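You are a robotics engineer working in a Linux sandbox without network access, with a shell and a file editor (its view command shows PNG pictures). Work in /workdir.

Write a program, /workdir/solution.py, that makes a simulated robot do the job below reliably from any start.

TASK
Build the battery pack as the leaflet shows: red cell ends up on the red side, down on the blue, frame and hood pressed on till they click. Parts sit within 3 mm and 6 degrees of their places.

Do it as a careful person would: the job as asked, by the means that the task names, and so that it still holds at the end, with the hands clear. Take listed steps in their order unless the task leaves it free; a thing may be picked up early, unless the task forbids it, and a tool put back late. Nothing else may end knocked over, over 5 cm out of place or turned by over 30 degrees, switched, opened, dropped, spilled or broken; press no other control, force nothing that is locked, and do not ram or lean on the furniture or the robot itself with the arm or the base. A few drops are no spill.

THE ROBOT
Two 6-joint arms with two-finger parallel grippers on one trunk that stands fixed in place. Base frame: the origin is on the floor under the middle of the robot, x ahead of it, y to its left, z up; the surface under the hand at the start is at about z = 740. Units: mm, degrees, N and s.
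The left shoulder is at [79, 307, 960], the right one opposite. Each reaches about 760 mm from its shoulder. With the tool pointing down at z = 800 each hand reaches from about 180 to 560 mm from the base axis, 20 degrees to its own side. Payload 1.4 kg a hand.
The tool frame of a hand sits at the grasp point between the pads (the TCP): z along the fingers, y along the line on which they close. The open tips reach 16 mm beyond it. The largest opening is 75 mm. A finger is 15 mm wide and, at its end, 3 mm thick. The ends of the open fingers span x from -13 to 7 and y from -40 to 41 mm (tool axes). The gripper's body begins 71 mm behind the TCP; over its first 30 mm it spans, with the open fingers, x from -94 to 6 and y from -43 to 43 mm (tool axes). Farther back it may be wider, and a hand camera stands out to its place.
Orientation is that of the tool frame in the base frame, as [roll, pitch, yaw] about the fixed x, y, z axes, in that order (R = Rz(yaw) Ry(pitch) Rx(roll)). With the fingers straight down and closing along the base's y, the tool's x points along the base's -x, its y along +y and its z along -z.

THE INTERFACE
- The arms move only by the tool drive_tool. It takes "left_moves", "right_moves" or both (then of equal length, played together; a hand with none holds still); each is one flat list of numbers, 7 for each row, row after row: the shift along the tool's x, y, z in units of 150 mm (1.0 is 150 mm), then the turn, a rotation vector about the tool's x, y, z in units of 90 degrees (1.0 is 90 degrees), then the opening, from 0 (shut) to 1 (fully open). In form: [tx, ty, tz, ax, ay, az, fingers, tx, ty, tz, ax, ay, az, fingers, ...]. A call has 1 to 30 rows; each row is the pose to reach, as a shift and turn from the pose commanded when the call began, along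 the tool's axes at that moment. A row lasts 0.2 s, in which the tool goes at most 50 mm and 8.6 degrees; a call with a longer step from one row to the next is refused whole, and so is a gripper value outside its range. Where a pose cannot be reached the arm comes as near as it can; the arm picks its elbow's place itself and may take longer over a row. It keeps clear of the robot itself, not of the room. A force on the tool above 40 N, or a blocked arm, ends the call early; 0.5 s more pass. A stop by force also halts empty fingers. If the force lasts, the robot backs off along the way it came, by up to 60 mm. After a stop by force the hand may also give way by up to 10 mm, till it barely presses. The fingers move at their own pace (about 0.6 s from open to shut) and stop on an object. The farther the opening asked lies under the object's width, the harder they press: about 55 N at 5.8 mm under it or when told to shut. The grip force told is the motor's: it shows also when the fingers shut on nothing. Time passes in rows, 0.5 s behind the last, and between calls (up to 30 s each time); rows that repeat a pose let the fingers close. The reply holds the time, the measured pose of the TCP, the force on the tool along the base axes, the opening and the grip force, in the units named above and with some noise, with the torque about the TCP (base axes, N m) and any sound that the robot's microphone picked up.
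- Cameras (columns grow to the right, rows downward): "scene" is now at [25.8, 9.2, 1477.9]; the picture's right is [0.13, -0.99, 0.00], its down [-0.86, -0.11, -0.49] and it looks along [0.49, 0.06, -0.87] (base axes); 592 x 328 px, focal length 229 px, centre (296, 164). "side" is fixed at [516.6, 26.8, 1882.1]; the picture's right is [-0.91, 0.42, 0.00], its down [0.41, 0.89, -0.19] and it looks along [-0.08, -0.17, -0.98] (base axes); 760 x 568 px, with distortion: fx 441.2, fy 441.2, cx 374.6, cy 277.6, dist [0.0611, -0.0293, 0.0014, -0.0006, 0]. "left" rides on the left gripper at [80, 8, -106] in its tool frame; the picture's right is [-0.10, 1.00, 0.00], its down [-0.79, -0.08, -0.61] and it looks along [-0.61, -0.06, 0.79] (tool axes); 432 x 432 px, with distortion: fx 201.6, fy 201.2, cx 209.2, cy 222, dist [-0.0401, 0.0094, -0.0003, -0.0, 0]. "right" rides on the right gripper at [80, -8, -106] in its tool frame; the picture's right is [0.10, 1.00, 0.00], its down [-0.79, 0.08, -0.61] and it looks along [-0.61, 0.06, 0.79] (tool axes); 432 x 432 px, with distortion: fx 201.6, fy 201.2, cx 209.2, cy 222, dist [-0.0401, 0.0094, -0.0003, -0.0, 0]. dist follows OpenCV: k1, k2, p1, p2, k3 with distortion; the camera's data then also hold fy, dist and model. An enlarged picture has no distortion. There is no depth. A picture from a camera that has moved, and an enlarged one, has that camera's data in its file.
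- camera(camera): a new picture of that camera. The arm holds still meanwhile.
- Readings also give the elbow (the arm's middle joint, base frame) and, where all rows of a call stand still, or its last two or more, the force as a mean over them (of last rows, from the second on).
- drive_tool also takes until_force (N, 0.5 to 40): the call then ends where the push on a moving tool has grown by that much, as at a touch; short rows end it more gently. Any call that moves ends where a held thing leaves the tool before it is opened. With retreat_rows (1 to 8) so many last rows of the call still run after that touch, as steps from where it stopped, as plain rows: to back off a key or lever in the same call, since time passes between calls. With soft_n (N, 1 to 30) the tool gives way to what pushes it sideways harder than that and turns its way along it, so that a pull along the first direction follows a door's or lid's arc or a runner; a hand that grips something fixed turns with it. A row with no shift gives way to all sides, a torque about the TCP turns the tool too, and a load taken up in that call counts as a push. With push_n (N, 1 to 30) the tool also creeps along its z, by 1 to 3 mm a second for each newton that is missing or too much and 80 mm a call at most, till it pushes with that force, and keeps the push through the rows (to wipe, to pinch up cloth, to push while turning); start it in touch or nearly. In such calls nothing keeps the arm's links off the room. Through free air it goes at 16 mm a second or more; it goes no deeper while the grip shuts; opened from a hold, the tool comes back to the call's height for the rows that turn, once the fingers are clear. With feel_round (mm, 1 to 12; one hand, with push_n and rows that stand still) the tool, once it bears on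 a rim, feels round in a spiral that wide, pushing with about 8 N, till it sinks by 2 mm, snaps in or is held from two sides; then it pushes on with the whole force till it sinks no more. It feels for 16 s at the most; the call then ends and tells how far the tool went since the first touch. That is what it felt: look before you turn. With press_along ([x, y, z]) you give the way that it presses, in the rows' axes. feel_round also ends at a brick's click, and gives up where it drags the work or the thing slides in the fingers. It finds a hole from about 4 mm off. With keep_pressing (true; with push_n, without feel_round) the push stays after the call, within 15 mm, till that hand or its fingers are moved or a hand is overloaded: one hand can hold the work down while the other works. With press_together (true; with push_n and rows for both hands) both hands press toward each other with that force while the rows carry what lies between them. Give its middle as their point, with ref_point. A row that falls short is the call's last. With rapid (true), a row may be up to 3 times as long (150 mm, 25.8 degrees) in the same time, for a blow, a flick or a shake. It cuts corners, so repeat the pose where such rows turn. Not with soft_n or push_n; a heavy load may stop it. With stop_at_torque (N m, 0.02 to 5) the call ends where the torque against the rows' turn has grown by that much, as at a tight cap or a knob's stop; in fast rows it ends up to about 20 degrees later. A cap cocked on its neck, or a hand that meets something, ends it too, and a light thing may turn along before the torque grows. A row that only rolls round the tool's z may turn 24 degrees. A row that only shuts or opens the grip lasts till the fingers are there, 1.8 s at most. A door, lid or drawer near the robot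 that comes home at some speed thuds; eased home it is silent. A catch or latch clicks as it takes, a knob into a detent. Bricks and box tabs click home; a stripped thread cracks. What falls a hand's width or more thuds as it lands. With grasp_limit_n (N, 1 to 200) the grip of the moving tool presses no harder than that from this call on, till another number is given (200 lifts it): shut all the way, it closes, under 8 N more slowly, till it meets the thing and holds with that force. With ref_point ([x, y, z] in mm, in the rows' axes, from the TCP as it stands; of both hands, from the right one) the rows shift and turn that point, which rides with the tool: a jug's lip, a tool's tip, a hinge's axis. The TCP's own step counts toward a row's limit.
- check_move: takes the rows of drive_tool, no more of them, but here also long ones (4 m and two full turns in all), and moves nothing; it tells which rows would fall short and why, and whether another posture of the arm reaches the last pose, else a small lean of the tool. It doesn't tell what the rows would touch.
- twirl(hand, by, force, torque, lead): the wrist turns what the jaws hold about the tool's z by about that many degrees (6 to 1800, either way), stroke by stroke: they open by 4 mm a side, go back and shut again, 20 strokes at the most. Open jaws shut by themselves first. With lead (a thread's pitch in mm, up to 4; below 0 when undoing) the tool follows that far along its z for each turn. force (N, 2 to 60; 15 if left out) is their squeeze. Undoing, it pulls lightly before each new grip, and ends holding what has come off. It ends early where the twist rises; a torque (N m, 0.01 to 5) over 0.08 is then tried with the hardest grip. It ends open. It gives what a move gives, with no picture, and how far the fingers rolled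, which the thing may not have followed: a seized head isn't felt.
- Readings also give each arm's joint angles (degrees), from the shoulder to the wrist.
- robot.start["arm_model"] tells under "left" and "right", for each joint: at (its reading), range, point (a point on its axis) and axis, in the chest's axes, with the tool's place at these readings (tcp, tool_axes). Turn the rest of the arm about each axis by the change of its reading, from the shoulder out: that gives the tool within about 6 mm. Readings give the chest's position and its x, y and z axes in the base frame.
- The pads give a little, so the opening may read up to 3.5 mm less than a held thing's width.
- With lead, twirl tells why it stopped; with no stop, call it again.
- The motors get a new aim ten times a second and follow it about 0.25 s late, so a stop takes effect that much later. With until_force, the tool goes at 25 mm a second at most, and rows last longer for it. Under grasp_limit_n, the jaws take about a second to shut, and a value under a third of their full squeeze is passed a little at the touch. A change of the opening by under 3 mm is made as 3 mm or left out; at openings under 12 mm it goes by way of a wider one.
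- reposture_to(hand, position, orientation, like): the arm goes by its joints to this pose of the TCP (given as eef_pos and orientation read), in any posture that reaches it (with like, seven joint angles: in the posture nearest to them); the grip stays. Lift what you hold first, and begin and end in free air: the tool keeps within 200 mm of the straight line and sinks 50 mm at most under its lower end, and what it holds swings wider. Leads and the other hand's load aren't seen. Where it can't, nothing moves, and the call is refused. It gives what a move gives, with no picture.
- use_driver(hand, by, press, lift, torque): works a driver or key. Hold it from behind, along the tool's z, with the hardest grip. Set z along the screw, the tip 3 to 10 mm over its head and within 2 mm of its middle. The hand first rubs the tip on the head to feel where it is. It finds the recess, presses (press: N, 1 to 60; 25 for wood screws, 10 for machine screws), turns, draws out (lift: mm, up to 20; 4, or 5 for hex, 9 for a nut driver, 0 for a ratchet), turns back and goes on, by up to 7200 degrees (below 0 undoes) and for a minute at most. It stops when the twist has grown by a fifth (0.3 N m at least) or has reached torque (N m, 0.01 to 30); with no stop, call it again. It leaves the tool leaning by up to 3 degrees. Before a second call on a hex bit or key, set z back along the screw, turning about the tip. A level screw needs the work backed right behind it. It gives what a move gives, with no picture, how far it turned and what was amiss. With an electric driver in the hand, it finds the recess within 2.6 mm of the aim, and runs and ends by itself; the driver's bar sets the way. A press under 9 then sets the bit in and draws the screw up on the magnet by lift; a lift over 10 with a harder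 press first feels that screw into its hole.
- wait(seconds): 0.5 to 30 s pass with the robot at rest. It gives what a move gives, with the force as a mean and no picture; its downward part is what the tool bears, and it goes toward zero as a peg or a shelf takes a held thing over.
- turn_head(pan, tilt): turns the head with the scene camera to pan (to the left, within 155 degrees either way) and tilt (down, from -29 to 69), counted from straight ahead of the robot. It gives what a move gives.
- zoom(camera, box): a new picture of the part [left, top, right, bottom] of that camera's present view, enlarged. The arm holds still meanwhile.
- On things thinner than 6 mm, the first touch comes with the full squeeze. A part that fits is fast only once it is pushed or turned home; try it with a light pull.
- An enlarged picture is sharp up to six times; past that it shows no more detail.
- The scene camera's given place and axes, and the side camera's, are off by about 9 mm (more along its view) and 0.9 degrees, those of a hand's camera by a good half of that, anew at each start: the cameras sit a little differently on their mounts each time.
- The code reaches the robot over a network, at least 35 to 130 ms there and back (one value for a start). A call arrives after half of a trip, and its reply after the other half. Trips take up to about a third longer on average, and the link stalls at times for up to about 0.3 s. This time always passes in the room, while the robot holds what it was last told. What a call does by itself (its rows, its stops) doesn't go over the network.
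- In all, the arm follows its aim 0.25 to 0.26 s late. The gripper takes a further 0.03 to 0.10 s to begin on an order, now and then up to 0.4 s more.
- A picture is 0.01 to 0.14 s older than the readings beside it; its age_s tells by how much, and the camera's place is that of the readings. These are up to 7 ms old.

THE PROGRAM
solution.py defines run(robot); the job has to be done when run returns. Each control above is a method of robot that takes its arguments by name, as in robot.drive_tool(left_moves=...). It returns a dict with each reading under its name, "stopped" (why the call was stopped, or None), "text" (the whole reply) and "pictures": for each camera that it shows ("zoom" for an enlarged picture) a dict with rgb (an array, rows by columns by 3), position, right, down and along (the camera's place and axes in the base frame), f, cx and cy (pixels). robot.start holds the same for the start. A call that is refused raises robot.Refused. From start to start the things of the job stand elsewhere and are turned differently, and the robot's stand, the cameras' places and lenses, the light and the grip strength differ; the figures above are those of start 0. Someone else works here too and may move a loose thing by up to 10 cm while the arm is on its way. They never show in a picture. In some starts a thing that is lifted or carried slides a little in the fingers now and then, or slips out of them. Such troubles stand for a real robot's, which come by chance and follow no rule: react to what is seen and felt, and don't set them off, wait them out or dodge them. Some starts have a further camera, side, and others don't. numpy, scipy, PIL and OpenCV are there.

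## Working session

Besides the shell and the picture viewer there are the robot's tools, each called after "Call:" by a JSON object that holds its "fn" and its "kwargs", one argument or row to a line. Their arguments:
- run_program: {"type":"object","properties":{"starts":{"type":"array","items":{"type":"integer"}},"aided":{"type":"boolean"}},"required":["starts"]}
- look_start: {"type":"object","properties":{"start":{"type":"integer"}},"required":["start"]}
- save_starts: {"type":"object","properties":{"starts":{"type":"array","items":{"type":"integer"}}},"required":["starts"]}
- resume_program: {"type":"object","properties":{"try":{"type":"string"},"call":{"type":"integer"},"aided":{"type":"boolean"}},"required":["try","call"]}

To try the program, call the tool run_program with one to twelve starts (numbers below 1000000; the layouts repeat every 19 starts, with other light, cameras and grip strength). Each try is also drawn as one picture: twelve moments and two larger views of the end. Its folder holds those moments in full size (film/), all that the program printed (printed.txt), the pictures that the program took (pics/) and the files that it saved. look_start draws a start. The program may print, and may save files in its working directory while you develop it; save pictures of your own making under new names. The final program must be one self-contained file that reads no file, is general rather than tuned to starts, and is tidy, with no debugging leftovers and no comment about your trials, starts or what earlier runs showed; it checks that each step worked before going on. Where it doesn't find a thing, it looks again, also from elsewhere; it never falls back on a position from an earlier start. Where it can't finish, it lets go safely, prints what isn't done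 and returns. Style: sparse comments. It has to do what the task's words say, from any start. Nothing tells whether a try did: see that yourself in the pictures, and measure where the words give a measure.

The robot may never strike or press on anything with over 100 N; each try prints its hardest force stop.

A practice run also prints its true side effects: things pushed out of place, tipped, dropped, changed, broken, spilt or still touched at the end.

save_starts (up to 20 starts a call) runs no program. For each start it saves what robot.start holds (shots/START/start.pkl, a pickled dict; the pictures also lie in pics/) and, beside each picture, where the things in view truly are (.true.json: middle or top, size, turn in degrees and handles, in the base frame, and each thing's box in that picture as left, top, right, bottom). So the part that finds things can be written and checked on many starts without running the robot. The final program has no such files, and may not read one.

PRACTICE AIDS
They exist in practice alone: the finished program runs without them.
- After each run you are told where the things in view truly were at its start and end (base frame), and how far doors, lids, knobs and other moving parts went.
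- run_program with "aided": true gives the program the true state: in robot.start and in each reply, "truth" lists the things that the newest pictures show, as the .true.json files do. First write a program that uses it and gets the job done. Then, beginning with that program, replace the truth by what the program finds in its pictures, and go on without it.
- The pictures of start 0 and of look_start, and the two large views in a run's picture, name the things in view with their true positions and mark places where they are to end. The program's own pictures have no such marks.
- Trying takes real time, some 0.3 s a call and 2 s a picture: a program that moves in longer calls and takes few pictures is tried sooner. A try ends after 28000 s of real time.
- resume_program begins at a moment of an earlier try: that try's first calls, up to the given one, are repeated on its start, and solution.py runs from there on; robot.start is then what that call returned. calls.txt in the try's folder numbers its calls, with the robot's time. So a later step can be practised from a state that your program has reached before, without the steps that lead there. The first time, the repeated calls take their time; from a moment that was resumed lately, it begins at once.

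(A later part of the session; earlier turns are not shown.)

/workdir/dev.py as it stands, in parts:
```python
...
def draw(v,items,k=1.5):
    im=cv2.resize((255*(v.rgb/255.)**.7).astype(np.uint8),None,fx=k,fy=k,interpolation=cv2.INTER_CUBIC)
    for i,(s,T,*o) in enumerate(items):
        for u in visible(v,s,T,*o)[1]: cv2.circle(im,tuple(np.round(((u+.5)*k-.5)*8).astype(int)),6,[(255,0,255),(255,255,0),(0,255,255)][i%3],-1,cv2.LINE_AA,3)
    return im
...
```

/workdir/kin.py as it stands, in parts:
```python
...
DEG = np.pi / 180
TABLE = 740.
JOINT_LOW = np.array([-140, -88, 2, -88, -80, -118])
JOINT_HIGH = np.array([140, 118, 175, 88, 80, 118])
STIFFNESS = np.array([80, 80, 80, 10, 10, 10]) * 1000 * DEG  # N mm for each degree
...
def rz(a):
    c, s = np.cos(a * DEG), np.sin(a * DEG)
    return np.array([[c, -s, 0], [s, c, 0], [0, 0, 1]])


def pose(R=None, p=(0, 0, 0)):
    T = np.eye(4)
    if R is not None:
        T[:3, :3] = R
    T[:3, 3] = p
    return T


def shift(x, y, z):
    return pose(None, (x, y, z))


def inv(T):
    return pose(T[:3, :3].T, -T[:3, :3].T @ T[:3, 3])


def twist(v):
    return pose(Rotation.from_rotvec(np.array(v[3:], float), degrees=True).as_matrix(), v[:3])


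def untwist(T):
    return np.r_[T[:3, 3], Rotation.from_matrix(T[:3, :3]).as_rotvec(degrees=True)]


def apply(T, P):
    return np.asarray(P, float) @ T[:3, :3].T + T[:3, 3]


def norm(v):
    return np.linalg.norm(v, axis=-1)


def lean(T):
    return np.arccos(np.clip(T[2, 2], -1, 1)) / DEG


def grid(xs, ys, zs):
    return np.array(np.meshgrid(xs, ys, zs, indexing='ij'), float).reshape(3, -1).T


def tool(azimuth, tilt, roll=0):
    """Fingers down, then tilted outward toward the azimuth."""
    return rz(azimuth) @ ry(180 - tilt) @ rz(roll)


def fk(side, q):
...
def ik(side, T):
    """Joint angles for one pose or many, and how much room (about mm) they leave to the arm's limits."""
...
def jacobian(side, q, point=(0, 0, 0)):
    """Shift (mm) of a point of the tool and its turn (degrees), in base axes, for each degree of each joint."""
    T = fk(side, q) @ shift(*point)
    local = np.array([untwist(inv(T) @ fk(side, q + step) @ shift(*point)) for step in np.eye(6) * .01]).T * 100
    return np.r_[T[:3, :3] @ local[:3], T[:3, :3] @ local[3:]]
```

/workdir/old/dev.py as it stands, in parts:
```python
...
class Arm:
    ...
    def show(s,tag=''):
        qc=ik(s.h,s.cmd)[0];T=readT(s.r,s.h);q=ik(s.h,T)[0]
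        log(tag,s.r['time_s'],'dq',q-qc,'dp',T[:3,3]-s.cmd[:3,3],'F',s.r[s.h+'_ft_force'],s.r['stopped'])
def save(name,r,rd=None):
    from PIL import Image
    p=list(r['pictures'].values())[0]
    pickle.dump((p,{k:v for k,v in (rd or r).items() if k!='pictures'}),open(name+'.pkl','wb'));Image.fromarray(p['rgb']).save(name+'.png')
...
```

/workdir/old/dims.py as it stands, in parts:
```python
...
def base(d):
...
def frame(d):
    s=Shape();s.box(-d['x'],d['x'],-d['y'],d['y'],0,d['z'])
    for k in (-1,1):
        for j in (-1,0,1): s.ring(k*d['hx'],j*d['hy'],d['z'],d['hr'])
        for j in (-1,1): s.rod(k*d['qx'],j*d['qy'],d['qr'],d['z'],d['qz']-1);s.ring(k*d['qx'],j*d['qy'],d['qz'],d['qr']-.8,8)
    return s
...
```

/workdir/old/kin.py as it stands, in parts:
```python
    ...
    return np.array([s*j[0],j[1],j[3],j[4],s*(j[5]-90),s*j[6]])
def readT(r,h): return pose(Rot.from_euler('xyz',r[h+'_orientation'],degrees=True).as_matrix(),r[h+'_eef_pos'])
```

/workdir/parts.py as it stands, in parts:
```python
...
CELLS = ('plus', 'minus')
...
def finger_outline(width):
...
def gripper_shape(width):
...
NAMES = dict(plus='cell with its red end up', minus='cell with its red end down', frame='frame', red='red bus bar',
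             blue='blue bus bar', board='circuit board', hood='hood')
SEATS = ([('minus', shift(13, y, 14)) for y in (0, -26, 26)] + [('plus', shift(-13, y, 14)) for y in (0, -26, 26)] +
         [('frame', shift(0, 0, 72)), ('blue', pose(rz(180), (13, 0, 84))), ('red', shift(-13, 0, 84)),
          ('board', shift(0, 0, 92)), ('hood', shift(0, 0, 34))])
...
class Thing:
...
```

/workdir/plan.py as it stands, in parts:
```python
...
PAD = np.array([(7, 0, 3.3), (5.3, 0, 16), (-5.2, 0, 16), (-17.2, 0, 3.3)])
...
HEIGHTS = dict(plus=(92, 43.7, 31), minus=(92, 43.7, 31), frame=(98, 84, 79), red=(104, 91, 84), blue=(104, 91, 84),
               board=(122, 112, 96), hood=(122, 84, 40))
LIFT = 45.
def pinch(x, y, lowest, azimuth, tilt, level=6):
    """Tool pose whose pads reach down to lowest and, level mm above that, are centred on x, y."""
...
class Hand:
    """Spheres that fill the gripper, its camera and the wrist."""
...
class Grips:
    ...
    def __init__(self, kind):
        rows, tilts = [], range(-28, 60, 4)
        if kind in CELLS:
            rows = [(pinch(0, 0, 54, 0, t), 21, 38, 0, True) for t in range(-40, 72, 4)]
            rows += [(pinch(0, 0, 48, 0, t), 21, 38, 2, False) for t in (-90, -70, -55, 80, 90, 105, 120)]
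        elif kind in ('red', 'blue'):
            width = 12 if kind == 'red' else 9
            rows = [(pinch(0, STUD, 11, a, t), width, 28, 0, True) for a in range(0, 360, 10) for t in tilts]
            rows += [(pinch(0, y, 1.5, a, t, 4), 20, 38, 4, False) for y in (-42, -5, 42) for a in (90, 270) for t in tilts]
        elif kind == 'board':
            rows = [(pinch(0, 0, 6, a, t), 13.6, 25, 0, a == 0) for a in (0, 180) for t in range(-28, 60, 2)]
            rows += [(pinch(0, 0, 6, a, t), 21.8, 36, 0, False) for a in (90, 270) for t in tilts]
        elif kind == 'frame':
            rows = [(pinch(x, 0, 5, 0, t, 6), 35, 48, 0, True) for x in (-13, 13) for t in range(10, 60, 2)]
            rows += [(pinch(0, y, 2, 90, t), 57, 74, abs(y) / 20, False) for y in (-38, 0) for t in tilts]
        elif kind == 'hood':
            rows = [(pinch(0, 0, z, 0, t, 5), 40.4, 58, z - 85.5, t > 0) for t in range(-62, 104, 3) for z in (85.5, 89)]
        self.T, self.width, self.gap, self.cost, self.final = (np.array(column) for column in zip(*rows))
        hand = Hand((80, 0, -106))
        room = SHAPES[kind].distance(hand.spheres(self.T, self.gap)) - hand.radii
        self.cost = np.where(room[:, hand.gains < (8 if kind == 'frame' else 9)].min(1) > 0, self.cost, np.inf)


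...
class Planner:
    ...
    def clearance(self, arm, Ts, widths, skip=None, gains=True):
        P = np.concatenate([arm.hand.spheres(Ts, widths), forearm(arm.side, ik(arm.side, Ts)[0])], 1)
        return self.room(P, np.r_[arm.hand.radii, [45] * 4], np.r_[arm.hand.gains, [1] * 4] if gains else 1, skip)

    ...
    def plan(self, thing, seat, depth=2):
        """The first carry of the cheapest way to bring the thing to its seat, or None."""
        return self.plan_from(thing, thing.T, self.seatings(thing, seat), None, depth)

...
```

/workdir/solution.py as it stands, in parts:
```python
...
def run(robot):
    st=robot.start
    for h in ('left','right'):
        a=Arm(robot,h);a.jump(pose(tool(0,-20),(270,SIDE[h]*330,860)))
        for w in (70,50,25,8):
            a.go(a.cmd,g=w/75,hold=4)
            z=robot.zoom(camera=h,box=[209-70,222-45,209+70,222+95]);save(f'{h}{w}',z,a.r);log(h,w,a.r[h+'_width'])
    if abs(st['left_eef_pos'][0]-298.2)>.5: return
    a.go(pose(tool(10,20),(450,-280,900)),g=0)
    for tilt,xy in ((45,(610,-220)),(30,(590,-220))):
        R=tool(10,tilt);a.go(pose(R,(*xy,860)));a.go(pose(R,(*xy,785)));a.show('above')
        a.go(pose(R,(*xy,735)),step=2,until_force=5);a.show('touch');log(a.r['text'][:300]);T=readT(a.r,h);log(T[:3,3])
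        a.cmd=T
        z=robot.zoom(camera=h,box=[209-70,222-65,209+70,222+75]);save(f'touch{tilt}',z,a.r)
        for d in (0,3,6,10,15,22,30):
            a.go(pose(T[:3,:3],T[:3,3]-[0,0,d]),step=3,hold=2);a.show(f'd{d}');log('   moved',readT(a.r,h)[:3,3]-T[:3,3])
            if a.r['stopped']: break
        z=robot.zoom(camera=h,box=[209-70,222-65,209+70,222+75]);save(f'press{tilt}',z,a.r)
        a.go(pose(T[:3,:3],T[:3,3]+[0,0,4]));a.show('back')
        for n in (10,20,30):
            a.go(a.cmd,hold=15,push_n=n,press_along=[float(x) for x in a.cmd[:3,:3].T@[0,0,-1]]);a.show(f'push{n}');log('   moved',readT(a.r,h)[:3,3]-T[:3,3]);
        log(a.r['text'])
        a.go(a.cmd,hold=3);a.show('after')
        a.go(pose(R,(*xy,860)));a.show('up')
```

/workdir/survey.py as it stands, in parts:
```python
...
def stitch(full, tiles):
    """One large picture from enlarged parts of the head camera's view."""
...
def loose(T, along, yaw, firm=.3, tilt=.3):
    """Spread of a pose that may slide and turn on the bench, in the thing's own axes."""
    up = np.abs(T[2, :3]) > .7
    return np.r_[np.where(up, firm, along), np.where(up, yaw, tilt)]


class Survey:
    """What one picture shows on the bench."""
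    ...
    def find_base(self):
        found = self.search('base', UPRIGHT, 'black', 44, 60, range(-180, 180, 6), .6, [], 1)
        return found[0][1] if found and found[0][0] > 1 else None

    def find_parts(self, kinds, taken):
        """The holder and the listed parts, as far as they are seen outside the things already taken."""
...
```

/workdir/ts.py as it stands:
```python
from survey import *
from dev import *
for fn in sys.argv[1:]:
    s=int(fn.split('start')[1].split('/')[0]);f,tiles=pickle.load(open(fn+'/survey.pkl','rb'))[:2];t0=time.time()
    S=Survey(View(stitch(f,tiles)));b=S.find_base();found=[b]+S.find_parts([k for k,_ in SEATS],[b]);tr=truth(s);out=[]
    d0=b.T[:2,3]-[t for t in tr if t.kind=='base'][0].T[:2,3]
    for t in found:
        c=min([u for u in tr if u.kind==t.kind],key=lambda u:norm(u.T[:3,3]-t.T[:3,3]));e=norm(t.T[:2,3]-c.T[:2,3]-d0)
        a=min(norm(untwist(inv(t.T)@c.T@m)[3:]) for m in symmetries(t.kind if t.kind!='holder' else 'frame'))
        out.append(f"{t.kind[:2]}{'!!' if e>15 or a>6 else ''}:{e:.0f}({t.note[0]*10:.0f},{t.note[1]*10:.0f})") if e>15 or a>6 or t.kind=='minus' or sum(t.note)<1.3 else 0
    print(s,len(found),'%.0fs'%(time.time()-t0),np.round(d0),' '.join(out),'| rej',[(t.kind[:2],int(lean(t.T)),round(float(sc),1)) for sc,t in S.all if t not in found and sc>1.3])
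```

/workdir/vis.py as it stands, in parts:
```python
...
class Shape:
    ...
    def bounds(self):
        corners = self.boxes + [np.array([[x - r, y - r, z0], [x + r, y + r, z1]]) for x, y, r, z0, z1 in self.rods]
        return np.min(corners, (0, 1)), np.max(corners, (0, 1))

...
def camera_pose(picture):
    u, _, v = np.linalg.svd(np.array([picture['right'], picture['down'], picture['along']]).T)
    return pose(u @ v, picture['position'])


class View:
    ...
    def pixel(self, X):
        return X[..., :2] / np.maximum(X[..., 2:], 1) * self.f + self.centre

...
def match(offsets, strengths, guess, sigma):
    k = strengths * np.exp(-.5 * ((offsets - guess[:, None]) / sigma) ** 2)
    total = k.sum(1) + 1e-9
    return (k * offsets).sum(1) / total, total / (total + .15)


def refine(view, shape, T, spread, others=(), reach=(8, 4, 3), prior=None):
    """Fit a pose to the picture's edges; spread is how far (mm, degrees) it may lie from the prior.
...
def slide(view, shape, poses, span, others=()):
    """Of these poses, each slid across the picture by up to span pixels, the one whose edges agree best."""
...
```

```bash
cd /workdir
python3 - <<'E'
s=open('plan.py').read()
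s=s.replace("rows = [(pinch(0, 0, 54, 0, t), 21, 38, 0, True) for t in range(-40, 72, 4)]","rows = [(pinch(0, 0, 54, 0, t), 21, 38, abs(t - 40) / 12, True) for t in range(-40, 72, 4)]")
s=s.replace("21, 38, 2, False)","21, 38, 5, False)")
s+='''
    def path(self, arm, goal):
        """Postures that lead the arm and its load through free air to the goal."""
        start, width = arm.tcp, max(arm.width, arm.opening)
        load = np.zeros((0, 3))
        if arm.held:
            lo, hi = arm.held.shape.bounds()
            load = grid(*(np.linspace(a, b, 2 + int((b - a) / 22)) for a, b in zip(lo, hi)))
            load = apply(inv(arm.hold), load[arm.held.shape.distance(load) < 5])

        def raised(T, up, back):
            inward = np.array([60, 300 * arm.side]) - T[:2, 3]
            return shift(*inward * back / norm(inward), up) @ T

        def sweep(*corners):
            qs = np.array([ik(arm.side, T)[0] for T in corners])
            legs = [np.linspace(a, b, 2 + int(np.abs(b - a).max() / 1.5)) for a, b in zip(qs, qs[1:])]
            return np.vstack([leg[1:] for leg in legs])
        steps = ((0, 0), (25, 0), (55, 5), (55, 45), (100, 40), (150, 90), (200, 160))
        ways = [(raised(start, *a), raised(goal, *b)) for _, a, b in
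                sorted((sum(a) + sum(b), a, b) for a in steps for b in steps)]
        home = fk(arm.side, np.array([0, -5, 85, 55, 0, 0.]))
        ways += [(a, home, b) for a, b in ways[::4]]
        best = (-np.inf, None)
        for way in ways:
            if min(arm.reach(T)[1] for T in way) < min(3, arm.reach(start)[1]):
                continue
            qs = sweep(start, *way, goal)
            Ts = np.array([start] + [fk(arm.side, q) for q in qs])
            room = self.clearance(arm, Ts, np.full(len(Ts), width), arm.held, False)
            if len(load):
                room = np.minimum(room, self.room(load @ Ts[:, :3, :3].transpose(0, 2, 1) + Ts[:, None, :3, 3], 0, 1, arm.held))
            need = np.minimum(room[0] + .3 * norm(Ts[:, :3, 3] - start[:3, 3]), room[-1] + .3 * norm(Ts[:, :3, 3] - goal[:3, 3]))
            spare = (room - np.minimum(need - 1, 20)).min()
            if spare >= 0:
                return qs
            best = max(best, (spare, qs), key=lambda c: c[0])
        return best[1]
'''
open('plan.py','w').write(s)
E
cat > arm.py <<'E'
from plan import *  #dev
from trace_ import *  #dev

PLAY = np.array([.3, .5, .5, .6, .35, .3])  # degrees by which a joint trails its command
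WEIGHTS = dict(plus=.68, minus=.68, frame=.3, red=.3, blue=.3, board=.2, hood=.6)


class Trouble(Exception):
    """A step went wrong and has to be begun again."""


class Arm:
    """One arm. Its true joints are the readings plus an offset that the pictures teach."""

    def __init__(self, robot, name):
        self.robot, self.name, self.side = robot, name, 1 if name == 'left' else -1
        self.offset, self.lead = np.zeros(6), np.array([-PLAY, PLAY])
        self.held = self.hold = None
        self.note(robot.start)
        self.aim, self.opening, self.unsure, self.seen_at = self.q, 75., True, self.q
        self.lens = robot.start['pictures'][name]
        self.mount = self.nominal = inv(fk(self.side, self.q)) @ camera_pose(self.lens)
        self.hand, self.calibrated, self.parked = Hand(self.mount[:3, 3]), False, False

    def note(self, reply):
        turn = Rotation.from_euler('xyz', reply[self.name + '_orientation'], degrees=True)
        self.q = ik(self.side, pose(turn.as_matrix(), reply[self.name + '_eef_pos']))[0]
        self.width = reply[self.name + '_width']
        self.force = np.array(reply.get(self.name + '_mean force', reply[self.name + '_ft_force']))
        self.reply = reply

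    @property
    def tcp(self):
        return fk(self.side, self.q + self.offset)

    def reach(self, T):
        q, room = ik(self.side, T)
        read = q - self.offset
        bend = np.maximum(read[..., 2] - 13.76, 0) * DEG
        return q, np.minimum(np.minimum(room, 516 * (1 - np.cos(bend / 2)) + 3),
                             2 * np.minimum(read - JOINT_LOW, JOINT_HIGH - read).min(-1))

    def jump(self, q):
        T = fk(self.side, q)
        self.note(self.robot.reposture_to(hand=self.name, position=T[:3, 3].tolist(),
                                          orientation=Rotation.from_matrix(T[:3, :3]).as_euler('xyz', degrees=True).tolist()))
        self.aim, self.unsure = q, False

    def drive(self, aims, opening=None):
        """Command these joint angles, one row each."""
        self.opening = self.opening if opening is None else float(np.clip(opening, 0, 75))
        rows, last = [], self.aim
        for aim in aims:
            step = untwist(inv(fk(self.side, last)) @ fk(self.side, aim))
            rows += list(np.linspace(last, aim, 2 + int(max(norm(step[:3]) / 46, norm(step[3:]) / 8)))[1:])
            last = aim
        heard = ''
        for part in np.array_split(rows, -(-len(rows) // 20)):
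            back = inv(fk(self.side, self.aim))
            moves = [np.r_[untwist(back @ fk(self.side, aim)) / ((150,) * 3 + (90,) * 3), self.opening / 75] for aim in part]
            self.note(self.robot.drive_tool(**{self.name + '_moves': np.concatenate(moves).tolist()}))
            self.aim, self.parked = part[-1], False
            heard += self.reply['text']
            extra(self.reply)  #dev
            if self.reply['stopped']:
                self.aim, self.unsure = self.q, True
                raise Trouble('the %s arm was stopped' % self.name)
        return heard

    def give(self, force, point, q=None):
        """How far the command must lie beyond the joints for the tool's point to push with that force."""
        return jacobian(self.side, self.q + self.offset if q is None else q, point)[:3].T @ force / STIFFNESS

    def follow(self, qs, opening=None, free=True, push=0.):
        """Move through these true postures, leading each joint by its play."""
        sag = 0
        if self.held:
            sag = self.give((0, 0, WEIGHTS[self.held.kind]), apply(inv(self.hold), self.held.middle), qs[-1])
        qs = np.array(qs) - self.offset
        still = np.abs(qs - self.q).max(0) < .05
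        lead, last, aims = np.clip(self.aim - self.q - sag, *self.lead), self.q, []
        for q in qs:
            moving = (np.abs(q - last) > .004) & ~still
            lead = np.where(moving, np.where(q > last, self.lead[1], self.lead[0]), lead)
            aims.append(np.where(still, self.q, q) + lead + sag)
            last = q
        if push:
            point = apply(inv(self.hold), (0, 0, 0)) if self.held else PAD[1]
            aims += [aims[-1] + self.give((0, 0, -push * k), point, qs[-1] + self.offset) for k in (.3, .6, 1)]
        before = self.q
        heard = self.drive(aims + aims[-1:], opening)
        lag = self.aim - self.q - sag
        if free and not push and not self.unsure:
            for way, known in zip((-1, 1), self.lead):
                sure = (lead == known) & (np.abs(self.q - before) > .25) & (np.abs(lag - known) < 1)
                known[sure] += .4 * (lag - known)[sure]
                known[:] = way * np.clip(way * known, -.3, 1.5)
        log('    mv', self.name[0], 'dq', last - before, 'err', self.q - last, 'lag', lag, level=2)  #dev
        return heard

    def glide(self, T, pace=8, **how):
        """Straight to T, gently at both ends; pace is in mm or twice degrees for a row."""
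        start = self.tcp
        step = untwist(inv(start) @ T)
        t = np.linspace(0, 1, 4 + int(1.5 * max(norm(step[:3]), 2 * norm(step[3:])) / pace))[1:]
        qs, room = ik(self.side, np.array([start @ twist(step * k) for k in t * t * (3 - 2 * t)]))
        if room.min() < -3:
            raise Trouble('a pose is out of the reach of the %s arm' % self.name)
        return self.follow(qs, **how)

    def sweep(self, qs, opening=None):
        """Along a planned path, gently at both ends."""
        qs = np.r_[[self.q + self.offset], qs]
        Ts = np.array([fk(self.side, q) for q in qs])
        far = np.maximum(norm(np.diff(Ts[:, :3, 3], axis=0)), 5 * np.abs(np.diff(qs, axis=0)).max(1))
        far = np.r_[0, np.cumsum(far)]
        t = np.linspace(0, 1, 5 + int(far[-1] / (18 if self.held else 24)))[1:]
        at = far[-1] * t * t * (3 - 2 * t)
        self.follow(np.array([np.interp(at, far, joint) for joint in qs.T]).T, opening)

    def nudge(self, T, point, height, turn):
        """Bring a point of the tool to its place in T with as few joints as the leeway in height and turn allows."""
        q = self.q + self.offset
        now, goal = self.tcp @ shift(*point), T @ shift(*point)
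        wanted = np.r_[goal[:3, 3] - now[:3, 3], now[:3, :3] @ untwist(inv(now) @ goal)[3:]]
        leeway = np.array([.15, .15, height, turn, turn, turn])
        J = jacobian(self.side, q, point) / leeway[:, None]
        for joints in ([3, 4, 5], [1, 3, 4, 5], [1, 2, 3, 4, 5], [0, 3, 4, 5], [0, 1, 2, 3, 4, 5]):
            step = np.zeros(6)
            step[joints] = np.linalg.lstsq(J[:, joints], wanted / leeway, rcond=1e-4)[0]
            if np.abs(J @ step - wanted / leeway).max() < 1:
                break
        if np.abs(step).max() > 4:
            return self.glide(T, 4)
        self.follow([q + step * k for k in (.1, .4, .8, 1)])

    def set_fingers(self, opening):
        self.drive([self.aim] * 4, opening)

    def zoom(self, box):
        picture = self.robot.zoom(camera=self.name, box=[float(v) for v in box])['pictures']['zoom']
        view = View(picture)
        if self.calibrated:
            self.q = ik(self.side, view.cam @ inv(self.nominal))[0]
            view.cam = self.tcp @ self.mount
        return view

    def look(self, points):
        """An enlarged picture that holds these points of the room."""
        X = apply(inv(self.tcp @ self.mount), points)
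        uv = X[:, :2] / np.maximum(X[:, 2:], 20) * self.lens['f'] + (self.lens['cx'], self.lens['cy'])
        size = np.array(self.lens['rgb'].shape[1::-1])
        lo, hi = np.clip(uv.min(0), 0, size), np.clip(uv.max(0), 0, size)
        side = np.clip((hi - lo).max() + 8, 76, size.min() - 60)
        corner = np.clip((lo + hi - side) / 2, 0, size - side)
        return self.zoom(np.r_[corner, corner + side])

    def find_mount(self):
        """Where the camera truly sits, from how it sees the fingers."""
        self.set_fingers(55)
        centre = np.array([self.lens['cx'], self.lens['cy']])
        view = self.zoom(np.r_[centre - (75, 55), centre + (75, 95)])
        self.nominal = inv(fk(self.side, self.q)) @ view.cam
        shape, T = finger_outline(self.width), inv(self.nominal)
        guess = slide(view, shape, [shift(0, 0, z) @ T for z in range(-18, 19, 3)], 70)
        T, quality, _ = refine(view, shape, guess, (6, 6, 6, .5, .5, .5), reach=(8, 5, 3, 3), prior=T)
        log('mount', self.name, untwist(self.nominal @ T), quality)  #dev
        snap('mount', view, [(shape, T)])  #dev
        if quality > .55:
            self.mount, self.calibrated = inv(T), True
            self.hand = Hand(self.mount[:3, 3])
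        return self.calibrated
E
cat > trace_.py <<'E'
import numpy as np,os,pickle,time
from dev import draw
from PIL import Image
_log=open('log.txt','w');_n=[0];T0=time.time();now=[0]
def log(*a,level=1):
    a=[('%.2f'%x if isinstance(x,(float,np.floating)) else x) for x in a]
    print(*a,file=_log,flush=True)
def snap(tag,view,items):
    _n[0]+=1;os.makedirs('s',exist_ok=True);Image.fromarray(draw(view,items,1.25)).save('s/%03d_%s.jpg'%(_n[0],tag),quality=88);return _n[0]
KNOWN=('time_s','left_','right_','chest','head ','right joints','left joints','stops so far')
def extra(r):
    now[0]=r['time_s']
    for l in r['text'].split('\n'):
        if l and not l.startswith(KNOWN): log('  TEXT',r['time_s'],l[:300])
E
cat > eyes.py <<'E'
from arm import *  #dev

PARK = np.array([85, -10, 80, 75, 0, 0.])


class Workplace(Planner):
    """Keeps the planner's knowledge up to date from the cameras."""

    def __init__(self, robot):
        super().__init__()
        self.robot, self.arms = robot, [Arm(robot, 'left'), Arm(robot, 'right')]
        self.todo, self.pairs = list(SEATS), {}
        # Doubt about both arms' joint offsets, the base's place, and the place of the thing in view.
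        self.doubt = np.diag(np.r_[[1, 1.5, 1.5, 2, 2, 2] * 2, 25, 25, 2, 0, 0, 0] ** 2.)

    def travel(self, arm, goal, opening=None):
        for other in self.arms:
            if other is not arm:
                self.park(other)
        self.move(arm, goal, opening)

    def move(self, arm, goal, opening=None):
        path = self.path(arm, goal)
        if path is None:
            raise Trouble('there is no clear way for the %s arm' % arm.name)
        arm.sweep(path, opening)
        if arm.unsure:
            try:
                arm.jump(arm.q)
            except self.robot.Refused:
                pass

    def park(self, arm):
        if not arm.parked:
            q = PARK * (arm.side, 1, 1, 1, 1, 1)
            if self.base:
                self.move(arm, fk(arm.side, q))
            else:
                arm.jump(q)
            arm.parked = True

    def head_view(self, pan, tilt):
        self.robot.turn_head(pan=pan, tilt=tilt)
        full = self.robot.camera(camera='scene')['pictures']['scene']
        view = View(full)
        uv = view.pixel(apply(inv(view.cam), grid((160, 870), (-660, 730), (TABLE, TABLE + 75))))
        lo, hi, size = np.maximum(uv.min(0), 0), np.minimum(uv.max(0), view.size), view.size * view.f / 800
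        count = np.ceil((hi - lo - 6) / (size - 6)).astype(int)
        corners = grid(*(np.linspace(lo[i], hi[i] - size[i], count[i]) for i in (0, 1)), 0)[:, :2]
        tiles = [self.robot.zoom(camera='scene', box=np.r_[c, c + size].tolist())['pictures']['zoom'] for c in corners]
        pickle.dump((full, tiles), open('survey%d.pkl' % len(glob.glob('survey*')), 'wb'))  #dev
        return View(stitch(full, tiles))

    def survey(self):
        """Find the base and all parts that are not yet in the pack."""
        for arm in self.arms:
            self.park(arm)
        kinds, best = [kind for kind, _ in self.todo], []
        for pan, tilt in ((0, 55), (20, 62), (-20, 48)):
            survey = Survey(self.head_view(pan, tilt))
            if not self.base:
                self.base = survey.find_base()
                if not self.base:
                    continue
                self.walls = survey.walls
                self.bench = cv2.convexHull(survey.xy[survey.bench].astype(np.float32))
            back = self.base.rough @ inv(self.base.T)
            pack = [Thing(t.kind, back @ t.T) for t in [self.base] + self.placed]
            best = max(best, survey.find_parts(kinds, pack), key=len)
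            if sum(t.kind != 'holder' for t in best) == len(kinds):
                break
        self.loose = best
        if self.base:
            self.align()
        log('survey', [(t.kind, np.round(t.centre[:2]).astype(int).tolist(), int(lean(t.T))) for t in self.loose])  #dev

    def align(self):
        """Correct what the head camera saw by what the hand cameras have seen since."""
        self.pairs['base'] = (self.base.rough[:2, 3], self.base.T[:2, 3])
        head, hand = np.moveaxis(list(self.pairs.values()), 1, 0)

        def kernel(a, b):
            return 25 ** 2 + (a - head[0]) @ (b - head[0]).T * .02 ** 2
        weights = np.linalg.solve(kernel(head, head) + 9 * np.eye(len(head)), hand - head)
        for thing in self.loose + self.walls:
            if thing.rough is not None:
                thing.T = shift(*(kernel(thing.rough[None, :2, 3], head) @ weights)[0], 0) @ thing.rough

    def occluders(self, arm, view, thing):
        eye = inv(view.cam)
        others = [t for t in [self.base] + self.placed + self.loose if t is not thing and t is not arm.held and
                  norm(t.centre - view.cam[:3, 3]) < norm(thing.centre - view.cam[:3, 3]) + 80]
        out = [(t.shape, eye @ t.T) for t in others if t.kind != 'hood'] + [(gripper_shape(arm.width), inv(arm.mount))]
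        if arm.held and arm.held is not thing and arm.held.kind != 'hood':
            out.append((arm.held.shape, inv(arm.hold @ arm.mount)))
        return out

    @staticmethod
    def frame_points(things, margin):
        corners = np.vstack([apply(t.T, t.shape.corners() * ((.65, .7, 1) if t.kind == 'base' else 1)) for t in things])
        return (corners[:, None] + margin * np.r_[np.eye(3), -np.eye(3)]).reshape(-1, 3)

    def find(self, arm, view, thing, doubt, spread, poses=None):
        """Fit a thing that lies within doubt mm of one of these poses; gives its pose in the camera's frame."""
        others, eye = self.occluders(arm, view, thing), inv(view.cam)
        poses = [eye @ T for T in ([thing.T] if poses is None else poses)]
        middle = apply(poses[0], thing.middle)
        way, pixels = middle / norm(middle), view.f / norm(middle)
        if doubt > 5:
            rolls = (0, -3, 3) if doubt > 15 else (0,)
            poses = [shift(*way * d) @ twist(np.r_[0, 0, 0, way * roll]) @ T for T in poses for roll in rolls
                     for d in np.linspace(-doubt, doubt, 5 if doubt > 15 else 3) * .7]
        T = slide(view, thing.shape, poses, doubt * pixels, others)
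        T, quality, information = refine(view, thing.shape, T, spread, others, (9, 6, 4, 3) if doubt > 5 else (6, 4, 3))
        return T, quality, information

    def observe(self, arm, thing, doubt, view=None):
        """Look at the base or at a thing that rests on the bench; learn its place and the arm's true joints."""
        view = view or arm.look(self.frame_points([thing], doubt))
        spread = np.r_[[max(doubt, 3)] * 3, [2.5 if doubt > 5 else 1.2] * 3]
        seen, quality, information = self.find(arm, view, thing, doubt, spread)
        n = snap(thing.kind, view, [(thing.shape, seen, self.occluders(arm, view, thing))])  #dev
        old = arm.tcp  #dev
        log('  see', n, thing.kind, 'q', quality, 'moved', untwist(inv(thing.T) @ view.cam @ seen))  #dev
        if quality < (.33 if thing is self.base else .42):
            return False
        rough = thing.rough
        if not self.learn(arm, thing, seen, information):
            return False
        view.cam = arm.tcp @ arm.mount
        log('      offset', arm.offset, 'at', thing.T[:3, 3], 'left', untwist(inv(thing.T) @ view.cam @ seen), level=2)  #dev
        if thing is not self.base and rough is not None:
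            if norm(thing.T[:2, 3] - rough[:2, 3] - self.base.T[:2, 3] + self.base.rough[:2, 3]) < 25:
                self.pairs[len(self.pairs)] = (rough[:2, 3], thing.T[:2, 3])
            thing.rough = None
        self.align()
        return True

    def learn(self, arm, thing, seen, information):
        """Kalman step on the joint offsets and on the thing's place on the bench."""
        joints = np.arange(6) + 6 * self.arms.index(arm)
        slots = np.r_[joints, np.arange(3) + (12 if thing is self.base else 15)]
        doubt, moved = self.doubt.copy(), np.abs(arm.q - arm.seen_at)
        doubt[15:], doubt[:, 15:] = 0, 0
        doubt[15:, 15:] = np.diag([50, 50, 30]) ** 2
        doubt[joints, joints] += (.06 + np.minimum(moved, .5) * (.3, .1, .1, .15, .2, .2)) ** 2 + min(.006 * norm(moved), .5) ** 2

        def shifted(T, x):
            return shift(x[0], x[1], 0) @ shift(*thing.T[:3, 3]) @ pose(rz(x[2])) @ shift(*-thing.T[:3, 3]) @ T

        def miss(x):
            return untwist(inv(shifted(thing.T, x[6:])) @ fk(arm.side, arm.q + arm.offset + x[:6]) @ arm.mount @ seen)
        J, error = np.zeros((6, 18)), miss(np.zeros(9))
        J[:, slots] = np.array([miss(step) - error for step in np.eye(9) * .01]).T * 100
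        S = np.linalg.inv(J @ doubt @ J.T + np.linalg.inv(information) + np.diag([.15, .15, .15, .2, .2, .2]) ** 2)
        if error @ S @ error > 60:
            log('  GATE', error @ S @ error)  #dev
            return False
        gain = doubt @ J.T @ S
        x, self.doubt, arm.seen_at = -gain @ error, doubt - gain @ J @ doubt, arm.q
        for k, each in enumerate(self.arms):
            each.offset = each.offset + x[6 * k:6 * k + 6]
        if thing is not self.base:
            thing.T = shifted(thing.T, x[15:])
        thing = self.base
        for part in self.placed + [thing]:
            part.T = shifted(part.T, x[12:15])
        return True

    def check_hold(self, arm, view, doubt):
        """Measure how the part sits in the fingers."""
        thing = arm.held
        thing.T = view.cam @ inv(arm.hold @ arm.mount)
        spread = np.array([3, 3, 3, 3, 3, .01 if thing.kind in CELLS else 3])
        seen, quality, information = self.find(arm, view, thing, doubt, spread)
        change = untwist(arm.hold @ arm.mount @ seen)
        n = snap('held', view, [(thing.shape, seen, self.occluders(arm, view, thing))])  #dev
        log('  held', n, thing.kind, 'q', quality, 'change', change, 'sd', np.sqrt(np.diag(np.linalg.inv(information))))  #dev
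        if quality < .35:
            return False
        arm.hold = inv(arm.mount @ seen)
        thing.T = view.cam @ seen
        return True

    def calibrate(self, arm):
        """Find the camera's mount from the fingers, then the joint offsets from views of the base."""
        for x, y, z in ((290, 310, 190), (270, 200, 200), (300, 380, 210)):
            if not arm.calibrated:
                self.travel(arm, pose(tool(0, -12), (x, y * arm.side, TABLE + z)), 55)
                arm.find_mount()
        toward = self.base.centre[:2] - (60, 300 * arm.side)
        azimuth, seen = np.arctan2(toward[1], toward[0]) / DEG, 0
        for swing, tilt, roll in ((0, 15, 0), (-25, 30, 25), (25, 30, -25), (0, 35, 0), (10, 5, 0)):
            R = tool(azimuth + swing, tilt, roll)
            for distance in range(230, 480, 20):
                T = pose(R, self.base.centre - rz(azimuth + swing) @ (.77, 0, -.64) * distance - R @ arm.mount[:3, 3])
                if seen < 3 and arm.reach(T)[1] > 12 and self.clearance(arm, T[None], np.array([55.]), gains=False)[0] > 35:
                    self.travel(arm, T)
                    seen += self.observe(arm, self.base, 20 if seen else 45)
                    break
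        if not arm.calibrated or not seen:
            raise Trouble('the %s camera does not see its fingers and the base' % arm.name)
E
cat > job.py <<'E'
from eyes import *  #dev


class Job(Workplace):
    def servo(self, arm, goal, point, look, within, height, turn, tries=5):
        """Look and correct till the tool's point stands within so many mm of its place in goal()."""
        for attempt in range(tries):
            look()
            error = apply(goal(), point()) - apply(arm.tcp, point())
            twisted = norm(untwist(inv(arm.tcp) @ goal())[3:])
            log('   servo', error, twisted)  #dev
            if norm(error[:2]) < within and abs(error[2]) < 1.3 * height and twisted < 1.7 * turn:
                return True
            arm.nudge(goal(), point(), height, turn)
        return False

    def take(self, thing, hop):
        arm = hop.arm
        if not arm.calibrated:
            self.calibrate(arm)
        turn = inv(thing.T) @ hop.source

        def goal(up):
            return shift(0, 0, up) @ thing.T @ turn @ hop.grip

        def look(doubt=3):
            if not self.observe(arm, thing, doubt):
                raise Trouble('the %s is not where it was' % NAMES[thing.kind])
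        log('TAKE', thing.kind, arm.name, 'final' if hop.final else 'stage', 'q', ik(arm.side, goal(0))[0], 'cost', hop.cost, now)  #dev
        self.travel(arm, goal(LIFT), hop.gap)
        look(18)
        arm.glide(goal(22))
        self.servo(arm, lambda: goal(22), lambda: PAD[1], look, 1.5, 3, 1.5, 3)
        arm.glide(goal(0), 4)
        self.servo(arm, lambda: goal(0), lambda: PAD[1], look, 1, 1.2, 1.2, 4)
        arm.set_fingers(0)
        log('  gripped', arm.width, hop.width)  #dev
        if abs(arm.width - hop.width + 1) > 4:
            raise Trouble('the fingers missed the %s' % NAMES[thing.kind])
        arm.held, arm.hold = thing, inv(thing.T @ turn) @ arm.tcp
        thing.T = thing.T @ turn
        self.check_hold(arm, arm.look(self.frame_points([thing], 6)), 4)  #dev
        arm.glide(shift(0, 0, LIFT) @ arm.tcp, 6, free=False)
        thing.T = arm.tcp @ inv(arm.hold)
        if not self.check_hold(arm, arm.look(self.frame_points([thing], 8)), 6):
            raise Trouble('the %s does not sit in the fingers' % NAMES[thing.kind])

    def look_at_pack(self, arm, doubt=3):
        arm.held.T = arm.tcp @ inv(arm.hold)
        view = arm.look(self.frame_points([self.base, arm.held], doubt))
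        if not self.observe(arm, self.base, doubt, view):
            raise Trouble('the base is not seen')
        if not self.check_hold(arm, view, min(doubt, 6)):
            raise Trouble('the %s does not sit in the fingers' % NAMES[arm.held.kind])

    def let_go(self, arm, gap):
        arm.set_fingers(arm.width + gap)
        arm.held = None
        arm.glide(shift(0, 0, 30) @ arm.tcp, 5, free=False)

    def set_down(self, thing, hop):
        arm = hop.arm
        self.travel(arm, shift(0, 0, LIFT) @ hop.target @ arm.hold)
        thing.T = arm.tcp @ inv(arm.hold)
        self.check_hold(arm, arm.look(self.frame_points([thing], 8)), 6)
        arm.glide(shift(0, 0, 8) @ hop.target @ arm.hold)
        arm.glide(shift(0, 0, -3) @ hop.target @ arm.hold, 2, free=False)
        thing.T = arm.tcp @ inv(arm.hold)
        log('  down', untwist(inv(hop.target) @ thing.T))  #dev
        arm.follow([arm.q + arm.offset], free=False)
        thing.T = hop.target
        self.let_go(arm, hop.gap - hop.width)
        self.observe(arm, thing, 10)

    def insert(self, thing, hop, seat):
        arm, (hover, mouth, release) = hop.arm, HEIGHTS[thing.kind]
        within_pack = inv(self.base.T) @ hop.target
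        aside = np.sign(seat[0, 3]) * 2.5 * (thing.kind in CELLS)

        def goal(z, x=0.):
            return self.base.T @ shift(x, 0, z - release) @ within_pack @ arm.hold

        def point():
            return inv(arm.hold)[:3, 3]

        def height():
            return (inv(self.base.T) @ arm.tcp @ inv(arm.hold))[2, 3]
        log('INSERT', thing.kind, 'q', ik(arm.side, goal(mouth))[0], now)  #dev
        self.travel(arm, goal(hover, aside))
        self.look_at_pack(arm, 14)
        if hover - mouth > 20:
            arm.glide(goal(hover - 3, aside), 4)
            self.servo(arm, lambda: goal(hover - 3, aside), point, lambda: self.look_at_pack(arm), 1.2, 2.5, .8, 3)
            arm.glide(goal(mouth + 10, aside), 6, free=False)
            self.look_at_pack(arm)
        for attempt in range(6):
            arm.glide(goal(mouth + 3), 3)
            self.servo(arm, lambda: goal(mouth + 3), point, lambda: self.look_at_pack(arm), .6, 1.5, .7)
            arm.glide(goal(release), 2, free=False)
            self.look_at_pack(arm)
            log('  inserted', untwist(inv(self.base.T @ within_pack) @ thing.T), arm.force)  #dev
            if height() < release + (mouth - release) * .4:
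                break
            arm.glide(goal(mouth + 8), 4, free=False)
        else:
            raise Trouble('the %s does not go in' % NAMES[thing.kind])
        self.let_go(arm, 8)
        self.loose.remove(thing)
        self.placed.append(thing)
        thing.T = self.base.T @ seat
        return self.standing_proud(arm, thing, seat, release - seat[2, 3] + 3)

    def standing_proud(self, arm, thing, seat, most):
        """Pose of a part against its seat."""
        thing.T = self.base.T @ seat
        view = arm.look(self.frame_points([self.base, thing], 8))
        self.observe(arm, self.base, 5, view)
        spread = np.array([2, 2, 3, 2, 2, .01 if thing.kind in CELLS else 2])
        seen, quality, _ = self.find(arm, view, thing, 2.5, spread, [shift(0, 0, z) @ thing.T for z in np.arange(0, most, 3)])
        n = snap('seated', view, [(thing.shape, seen, self.occluders(arm, view, thing))])  #dev
        error = untwist(inv(thing.T) @ view.cam @ seen)
        log('  seated', n, thing.kind, quality, error)  #dev
        return error, quality

    def choose(self, kind, seat):
        things = [t for t in self.loose if t.kind == kind]
        for depth in (0, 2):
            hops = [(t, self.plan(t, seat, depth)) for t in things]
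            hops = [(t, hop) for t, hop in hops if hop]
            if hops:
                return min(hops, key=lambda c: c[1].cost + 1.5 * c[1].arm.parked)
        raise Trouble('no grip reaches the %s' % NAMES[kind])

    def build(self):
        self.survey()
        for arm in self.arms:
            self.calibrate(arm)
        while self.todo:
            kind, seat = self.todo[0]
            thing, hop = self.choose(kind, seat)
            self.take(thing, hop)
            if hop.final:
                self.insert(thing, hop, seat)
                self.todo.pop(0)
                if len(self.todo) <= STOP: break  #dev
            else:
                self.set_down(thing, hop)
        for arm in self.arms:
            self.park(arm)


def run(robot):
    Job(robot).build()
E
cat > build.py <<'E'
import sys,re
final=len(sys.argv)>1 and sys.argv[1]=='final'
out=[]
for m in 'kin vis parts survey plan arm eyes job'.split():
    lines=open(f'/workdir/{m}.py').read().split('\n')
    lines=[l for l in lines if not re.match(r'from \w+ import \*  #dev',l) and not (final and l.endswith('#dev'))]
    out.append('\n'.join(lines).strip('\n'))
    if m=='kin' and not final: out.append("import sys,glob;sys.path.insert(0,'/workdir')\nfrom trace_ import *\nSTOP=0\n"+' '.join(sys.argv[2:]))
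open('/workdir/solution.py','w').write('\n\n\n'.join(out)+'\n')
E
python3 build.py dev STOP=5; python3 -c "import solution"; rm -f log.txt
```

```text
(no output)
```

Call:
{"fn": "run_program", "kwargs": {
  "starts": [0]
}}

```text
start 0: the program ran to its end; ended at 439 s after 291 calls; force stops 0; side effects: none; picture: runs/009_start0/film.png
truly, at the start (base frame, mm): green pack cell middle [613.0, 86.0, 775.0], turned -39.0 degrees; green pack cell middle [519.0, 355.0, 775.0], turned -179.0 degrees; green pack cell middle [417.0, -35.0, 775.0], turned 68.0 degrees; green pack cell middle [500.0, 143.0, 779.0], turned -95.0 degrees; green pack cell middle [454.0, 197.0, 779.0], turned -95.0 degrees; green pack cell middle [508.0, 242.0, 779.0], turned -95.0 degrees; red bus bar middle [463.0, -233.0, 754.0], turned -24.0 degrees; blue bus bar middle [423.0, -150.0, 754.0], turned -162.0 degrees; green circuit board middle [425.0, -397.0, 749.0], turned 97.0 degrees; white spacer frame middle [318.0, 59.0, 749.0], turned -158.0 degrees; clear pack hood middle [553.0, -473.0, 773.0], turned 1.0 degrees; thing middle [521.0, 565.0, 778.0], turned -90.0 degrees; yellow cell holder middle [479.0, 195.0, 751.0], turned -95.0 degrees; thing middle [627.0, 565.0, 778.0], turned -90.0 degrees; thing middle [519.0, -645.0, 779.0], turned -90.0 degrees
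truly, at the end (base frame, mm): green pack cell middle [567.0, -66.0, 789.0], turned -58.0 degrees; green pack cell middle [568.0, -41.0, 789.0], turned 146.0 degrees; green pack cell middle [567.0, -14.0, 789.0], turned 57.0 degrees; green pack cell middle [593.0, -41.0, 789.0], turned -101.0 degrees; green pack cell middle [593.0, -66.0, 789.0], turned -123.0 degrees; green pack cell middle [594.0, -15.0, 789.0], turned -121.0 degrees; red bus bar middle [463.0, -233.0, 754.0], turned -24.0 degrees; blue bus bar middle [423.0, -150.0, 754.0], turned -162.0 degrees; green circuit board middle [425.0, -397.0, 749.0], turned 97.0 degrees; white spacer frame middle [318.0, 59.0, 749.0], turned -158.0 degrees; clear pack hood middle [553.0, -473.0, 773.0], turned 1.0 degrees
```

```bash
cd /workdir
grep -v "  mv \|offset" runs/009_start0/log.txt | cut -c1-170 | head -75
```

```text
survey [('red', [465, -228], 0), ('board', [426, -393], 0), ('blue', [424, -145], 0), ('hood', [556, -469], 90), ('frame', [318, 65], 0), ('holder', [480, 202], 0), ('plu
mount left [-7.58  4.3   5.4  -0.02  0.13  0.07] 0.77
  see 2 base q 0.77 moved [-9.23 -6.3  -4.17  0.    2.64 -1.03]
  see 3 base q 0.75 moved [ 1.54 -1.38  1.56 -0.47 -0.39 -0.29]
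  see 4 base q 0.76 moved [ 2.12  5.57 -1.21  0.42  0.06  0.53]
mount right [ 5.3   7.18  0.4  -0.49 -0.3   0.13] 0.77
  see 6 base q 0.78 moved [-14.05  -1.26  -5.06  -0.23   2.7    3.82]
  see 7 base q 0.74 moved [ 1.56 -2.44  0.35  0.14 -0.01 -0.07]
  see 8 base q 0.77 moved [ 1.41  1.7   0.2   0.06  0.03 -0.04]
TAKE minus right final q [45.57 56.38 73.58 -1.79  4.42  3.39] cost 4.01 [70.5]
  see 9 minus q 0.79 moved [ 1.89  2.98  0.43 -0.93  0.61 -0.  ]
  see 10 minus q 0.78 moved [-0.42 -0.31  1.64  0.05 -0.26 -0.  ]
   servo [-0.79 -0.24 -0.99] 0.04
  see 11 minus q 0.84 moved [-0.34 -0.05  0.62  0.43 -0.7  -0.  ]
   servo [-0.63 -0.47 -0.26] 0.03
  gripped 19.80 21
  held 12 minus q 0.85 change [ 1.47  0.47  0.48 -0.17 -0.45  0.  ] sd [0.8  0.2  0.08 0.28 0.5  0.01]
  held 13 minus q 0.79 change [-4.39 -0.34  0.21 -0.1  -0.09  0.  ] sd [0.21 0.09 0.08 0.16 0.43 0.01]
INSERT minus q [24.54 46.93 81.31  0.28 -4.91 -3.58] [86.2]
  see 14 base q 0.77 moved [-0.63 -1.85 -2.6   0.1  -0.14 -0.29]
  held 15 minus q 0.80 change [-0.09  0.08 -0.35  0.03  2.14  0.  ] sd [0.48 0.18 0.15 0.33 0.89 0.01]
  see 16 base q 0.77 moved [ 0.73  0.38  0.6   0.17 -0.31 -0.1 ]
  held 17 minus q 0.81 change [-0.14 -0.04  0.05 -0.07  0.11  0.  ] sd [0.42 0.16 0.13 0.29 0.79 0.01]
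   servo [3.1  1.05 6.46] 1.05
  see 18 base q 0.77 moved [ 0.15 -0.2  -0.13  0.09 -0.15  0.04]
  held 19 minus q 0.81 change [ 0.16  0.03 -0.14 -0.04  0.15 -0.  ] sd [0.42 0.16 0.13 0.28 0.78 0.01]
   servo [2.96 1.09 5.98] 1.04
  see 20 base q 0.77 moved [ 0.11  0.21  0.07  0.11 -0.17 -0.02]
  held 21 minus q 0.80 change [ 0.03  0.03 -0.02  0.11  0.06 -0.  ] sd [0.43 0.16 0.13 0.3  0.8  0.01]
   servo [1.42 0.4  4.57] 0.79
  see 22 base q 0.75 moved [-0.45  0.06 -0.95 -0.32  0.34 -0.12]
  held 23 minus q 0.82 change [-0.27  0.05 -0.02 -0.01  0.7  -0.  ] sd [0.48 0.16 0.12 0.29 0.82 0.01]
  see 24 base q 0.76 moved [-1.09  1.99  0.78 -0.11  0.05  0.14]
  held 25 minus q 0.82 change [ 0.01  0.04 -0.04  0.04  0.11  0.  ] sd [0.48 0.16 0.12 0.29 0.83 0.01]
   servo [0.27 2.15 1.55] 0.66
  see 26 base q 0.75 moved [-0.12 -0.51 -0.11 -0.06  0.05 -0.01]
  held 27 minus q 0.83 change [ 0.03 -0.09  0.03 -0.16 -0.07 -0.  ] sd [0.5  0.16 0.12 0.29 0.83 0.01]
   servo [1.68 0.53 3.34] 0.47
  see 28 base q 0.76 moved [-0.01  0.29  0.2  -0.07 -0.03 -0.04]
  held 29 minus q 0.81 change [-0.22 -0.01 -0.03  0.02  0.06  0.  ] sd [0.49 0.17 0.12 0.29 0.82 0.01]
   servo [0.95 0.59 2.89] 0.24
  see 30 base q 0.77 moved [-0.02  0.14  0.01 -0.08 -0.01 -0.06]
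  held 31 minus q 0.81 change [ 0.17  0.05  0.03  0.03 -0.09  0.  ] sd [0.5  0.17 0.12 0.29 0.83 0.01]
   servo [0.68 0.35 2.66] 0.23
  see 32 base q 0.76 moved [ 0.1  -0.13  0.03 -0.06 -0.01 -0.05]
  held 33 minus q 0.82 change [0.04 0.02 0.01 0.03 0.05 0.  ] sd [0.5  0.17 0.12 0.29 0.83 0.01]
   servo [0.6  0.29 2.27] 0.28
  see 34 base q 0.75 moved [-0.75  0.5  -0.72 -0.13  0.03  0.04]
  held 35 minus q 0.80 change [ 0.22  0.14 -0.02  0.11  0.26 -0.  ] sd [0.83 0.31 0.12 0.46 0.88 0.01]
  inserted [-0.22  0.21 -1.76  0.31  0.36  0.11] [ 2.1 -0.2  0.3]
  see 36 base q 0.77 moved [ 0.69  0.33  0.63 -0.05  0.1   0.15]
  seated 37 minus 0.75 [ 0.78  0.84  0.05 -0.02  0.56  0.  ]
TAKE minus right final q [51.27 59.63 67.17  1.23  1.    0.78] cost 4.15 [120.0]
  see 38 minus q 0.77 moved [-1.75 -1.36  1.81  0.64  0.13 -0.  ]
  see 39 minus q 0.78 moved [-0.64  0.02  0.88  0.47  0.1   0.  ]
   servo [-0.54 -2.33 -0.59] 0.50
  see 40 minus q 0.77 moved [ 0.27 -0.46 -0.09  0.38 -0.03  0.  ]
   servo [ 0.01 -1.25  0.95] 0.61
  see 41 minus q 0.81 moved [ 2.51 -0.7   0.34  0.13 -0.62  0.  ]
   servo [ 1.2  -0.5  -1.24] 0.39
  see 42 minus q 0.77 moved [ 0.82  0.69  0.22  0.1  -0.53  0.  ]
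   servo [-0.65 -0.44 -1.63] 0.90
  see 43 minus q 0.78 moved [ 0.06 -0.02 -0.37  0.13 -0.38  0.  ]
   servo [-0.03  1.   -0.26] 0.57
  see 44 minus q 0.80 moved [-0.62 -0.66  0.18  0.14 -0.13  0.  ]
   servo [-1.52 -2.43 -2.01] 0.83
  gripped 19.80 21
  held 45 minus q 0.83 change [ 0.78  0.96  0.13  0.77  0.16 -0.  ] sd [0.8  0.2  0.08 0.28 0.52 0.01]
  held 46 minus q 0.81 change [-3.27 -0.55  0.18 -0.58 -0.64  0.  ] sd [0.22 0.09 0.08 0.15 0.43 0.01]
INSERT minus q [22.1  44.52 85.91 -2.19 -6.08 -5.41] [144.2]
  see 47 base q 0.76 moved [-2.68 -4.55 -3.45 -0.28  0.74  0.12]
  held 48 minus q 0.80 change [ 0.06 -0.09 -0.44 -0.43  2.35 -0.  ] sd [0.43 0.16 0.13 0.3  0.79 0.01]
  see 49 base q 0.77 moved [ 0.34 -0.17  0.65 -0.02  0.05  0.11]
  held 50 minus q 0.81 change [-0.13  0.04  0.06  0.04  0.1   0.  ] sd [0.38 0.14 0.12 0.26 0.71 0.01]
   servo [3.67 1.1  5.69] 1.17
```

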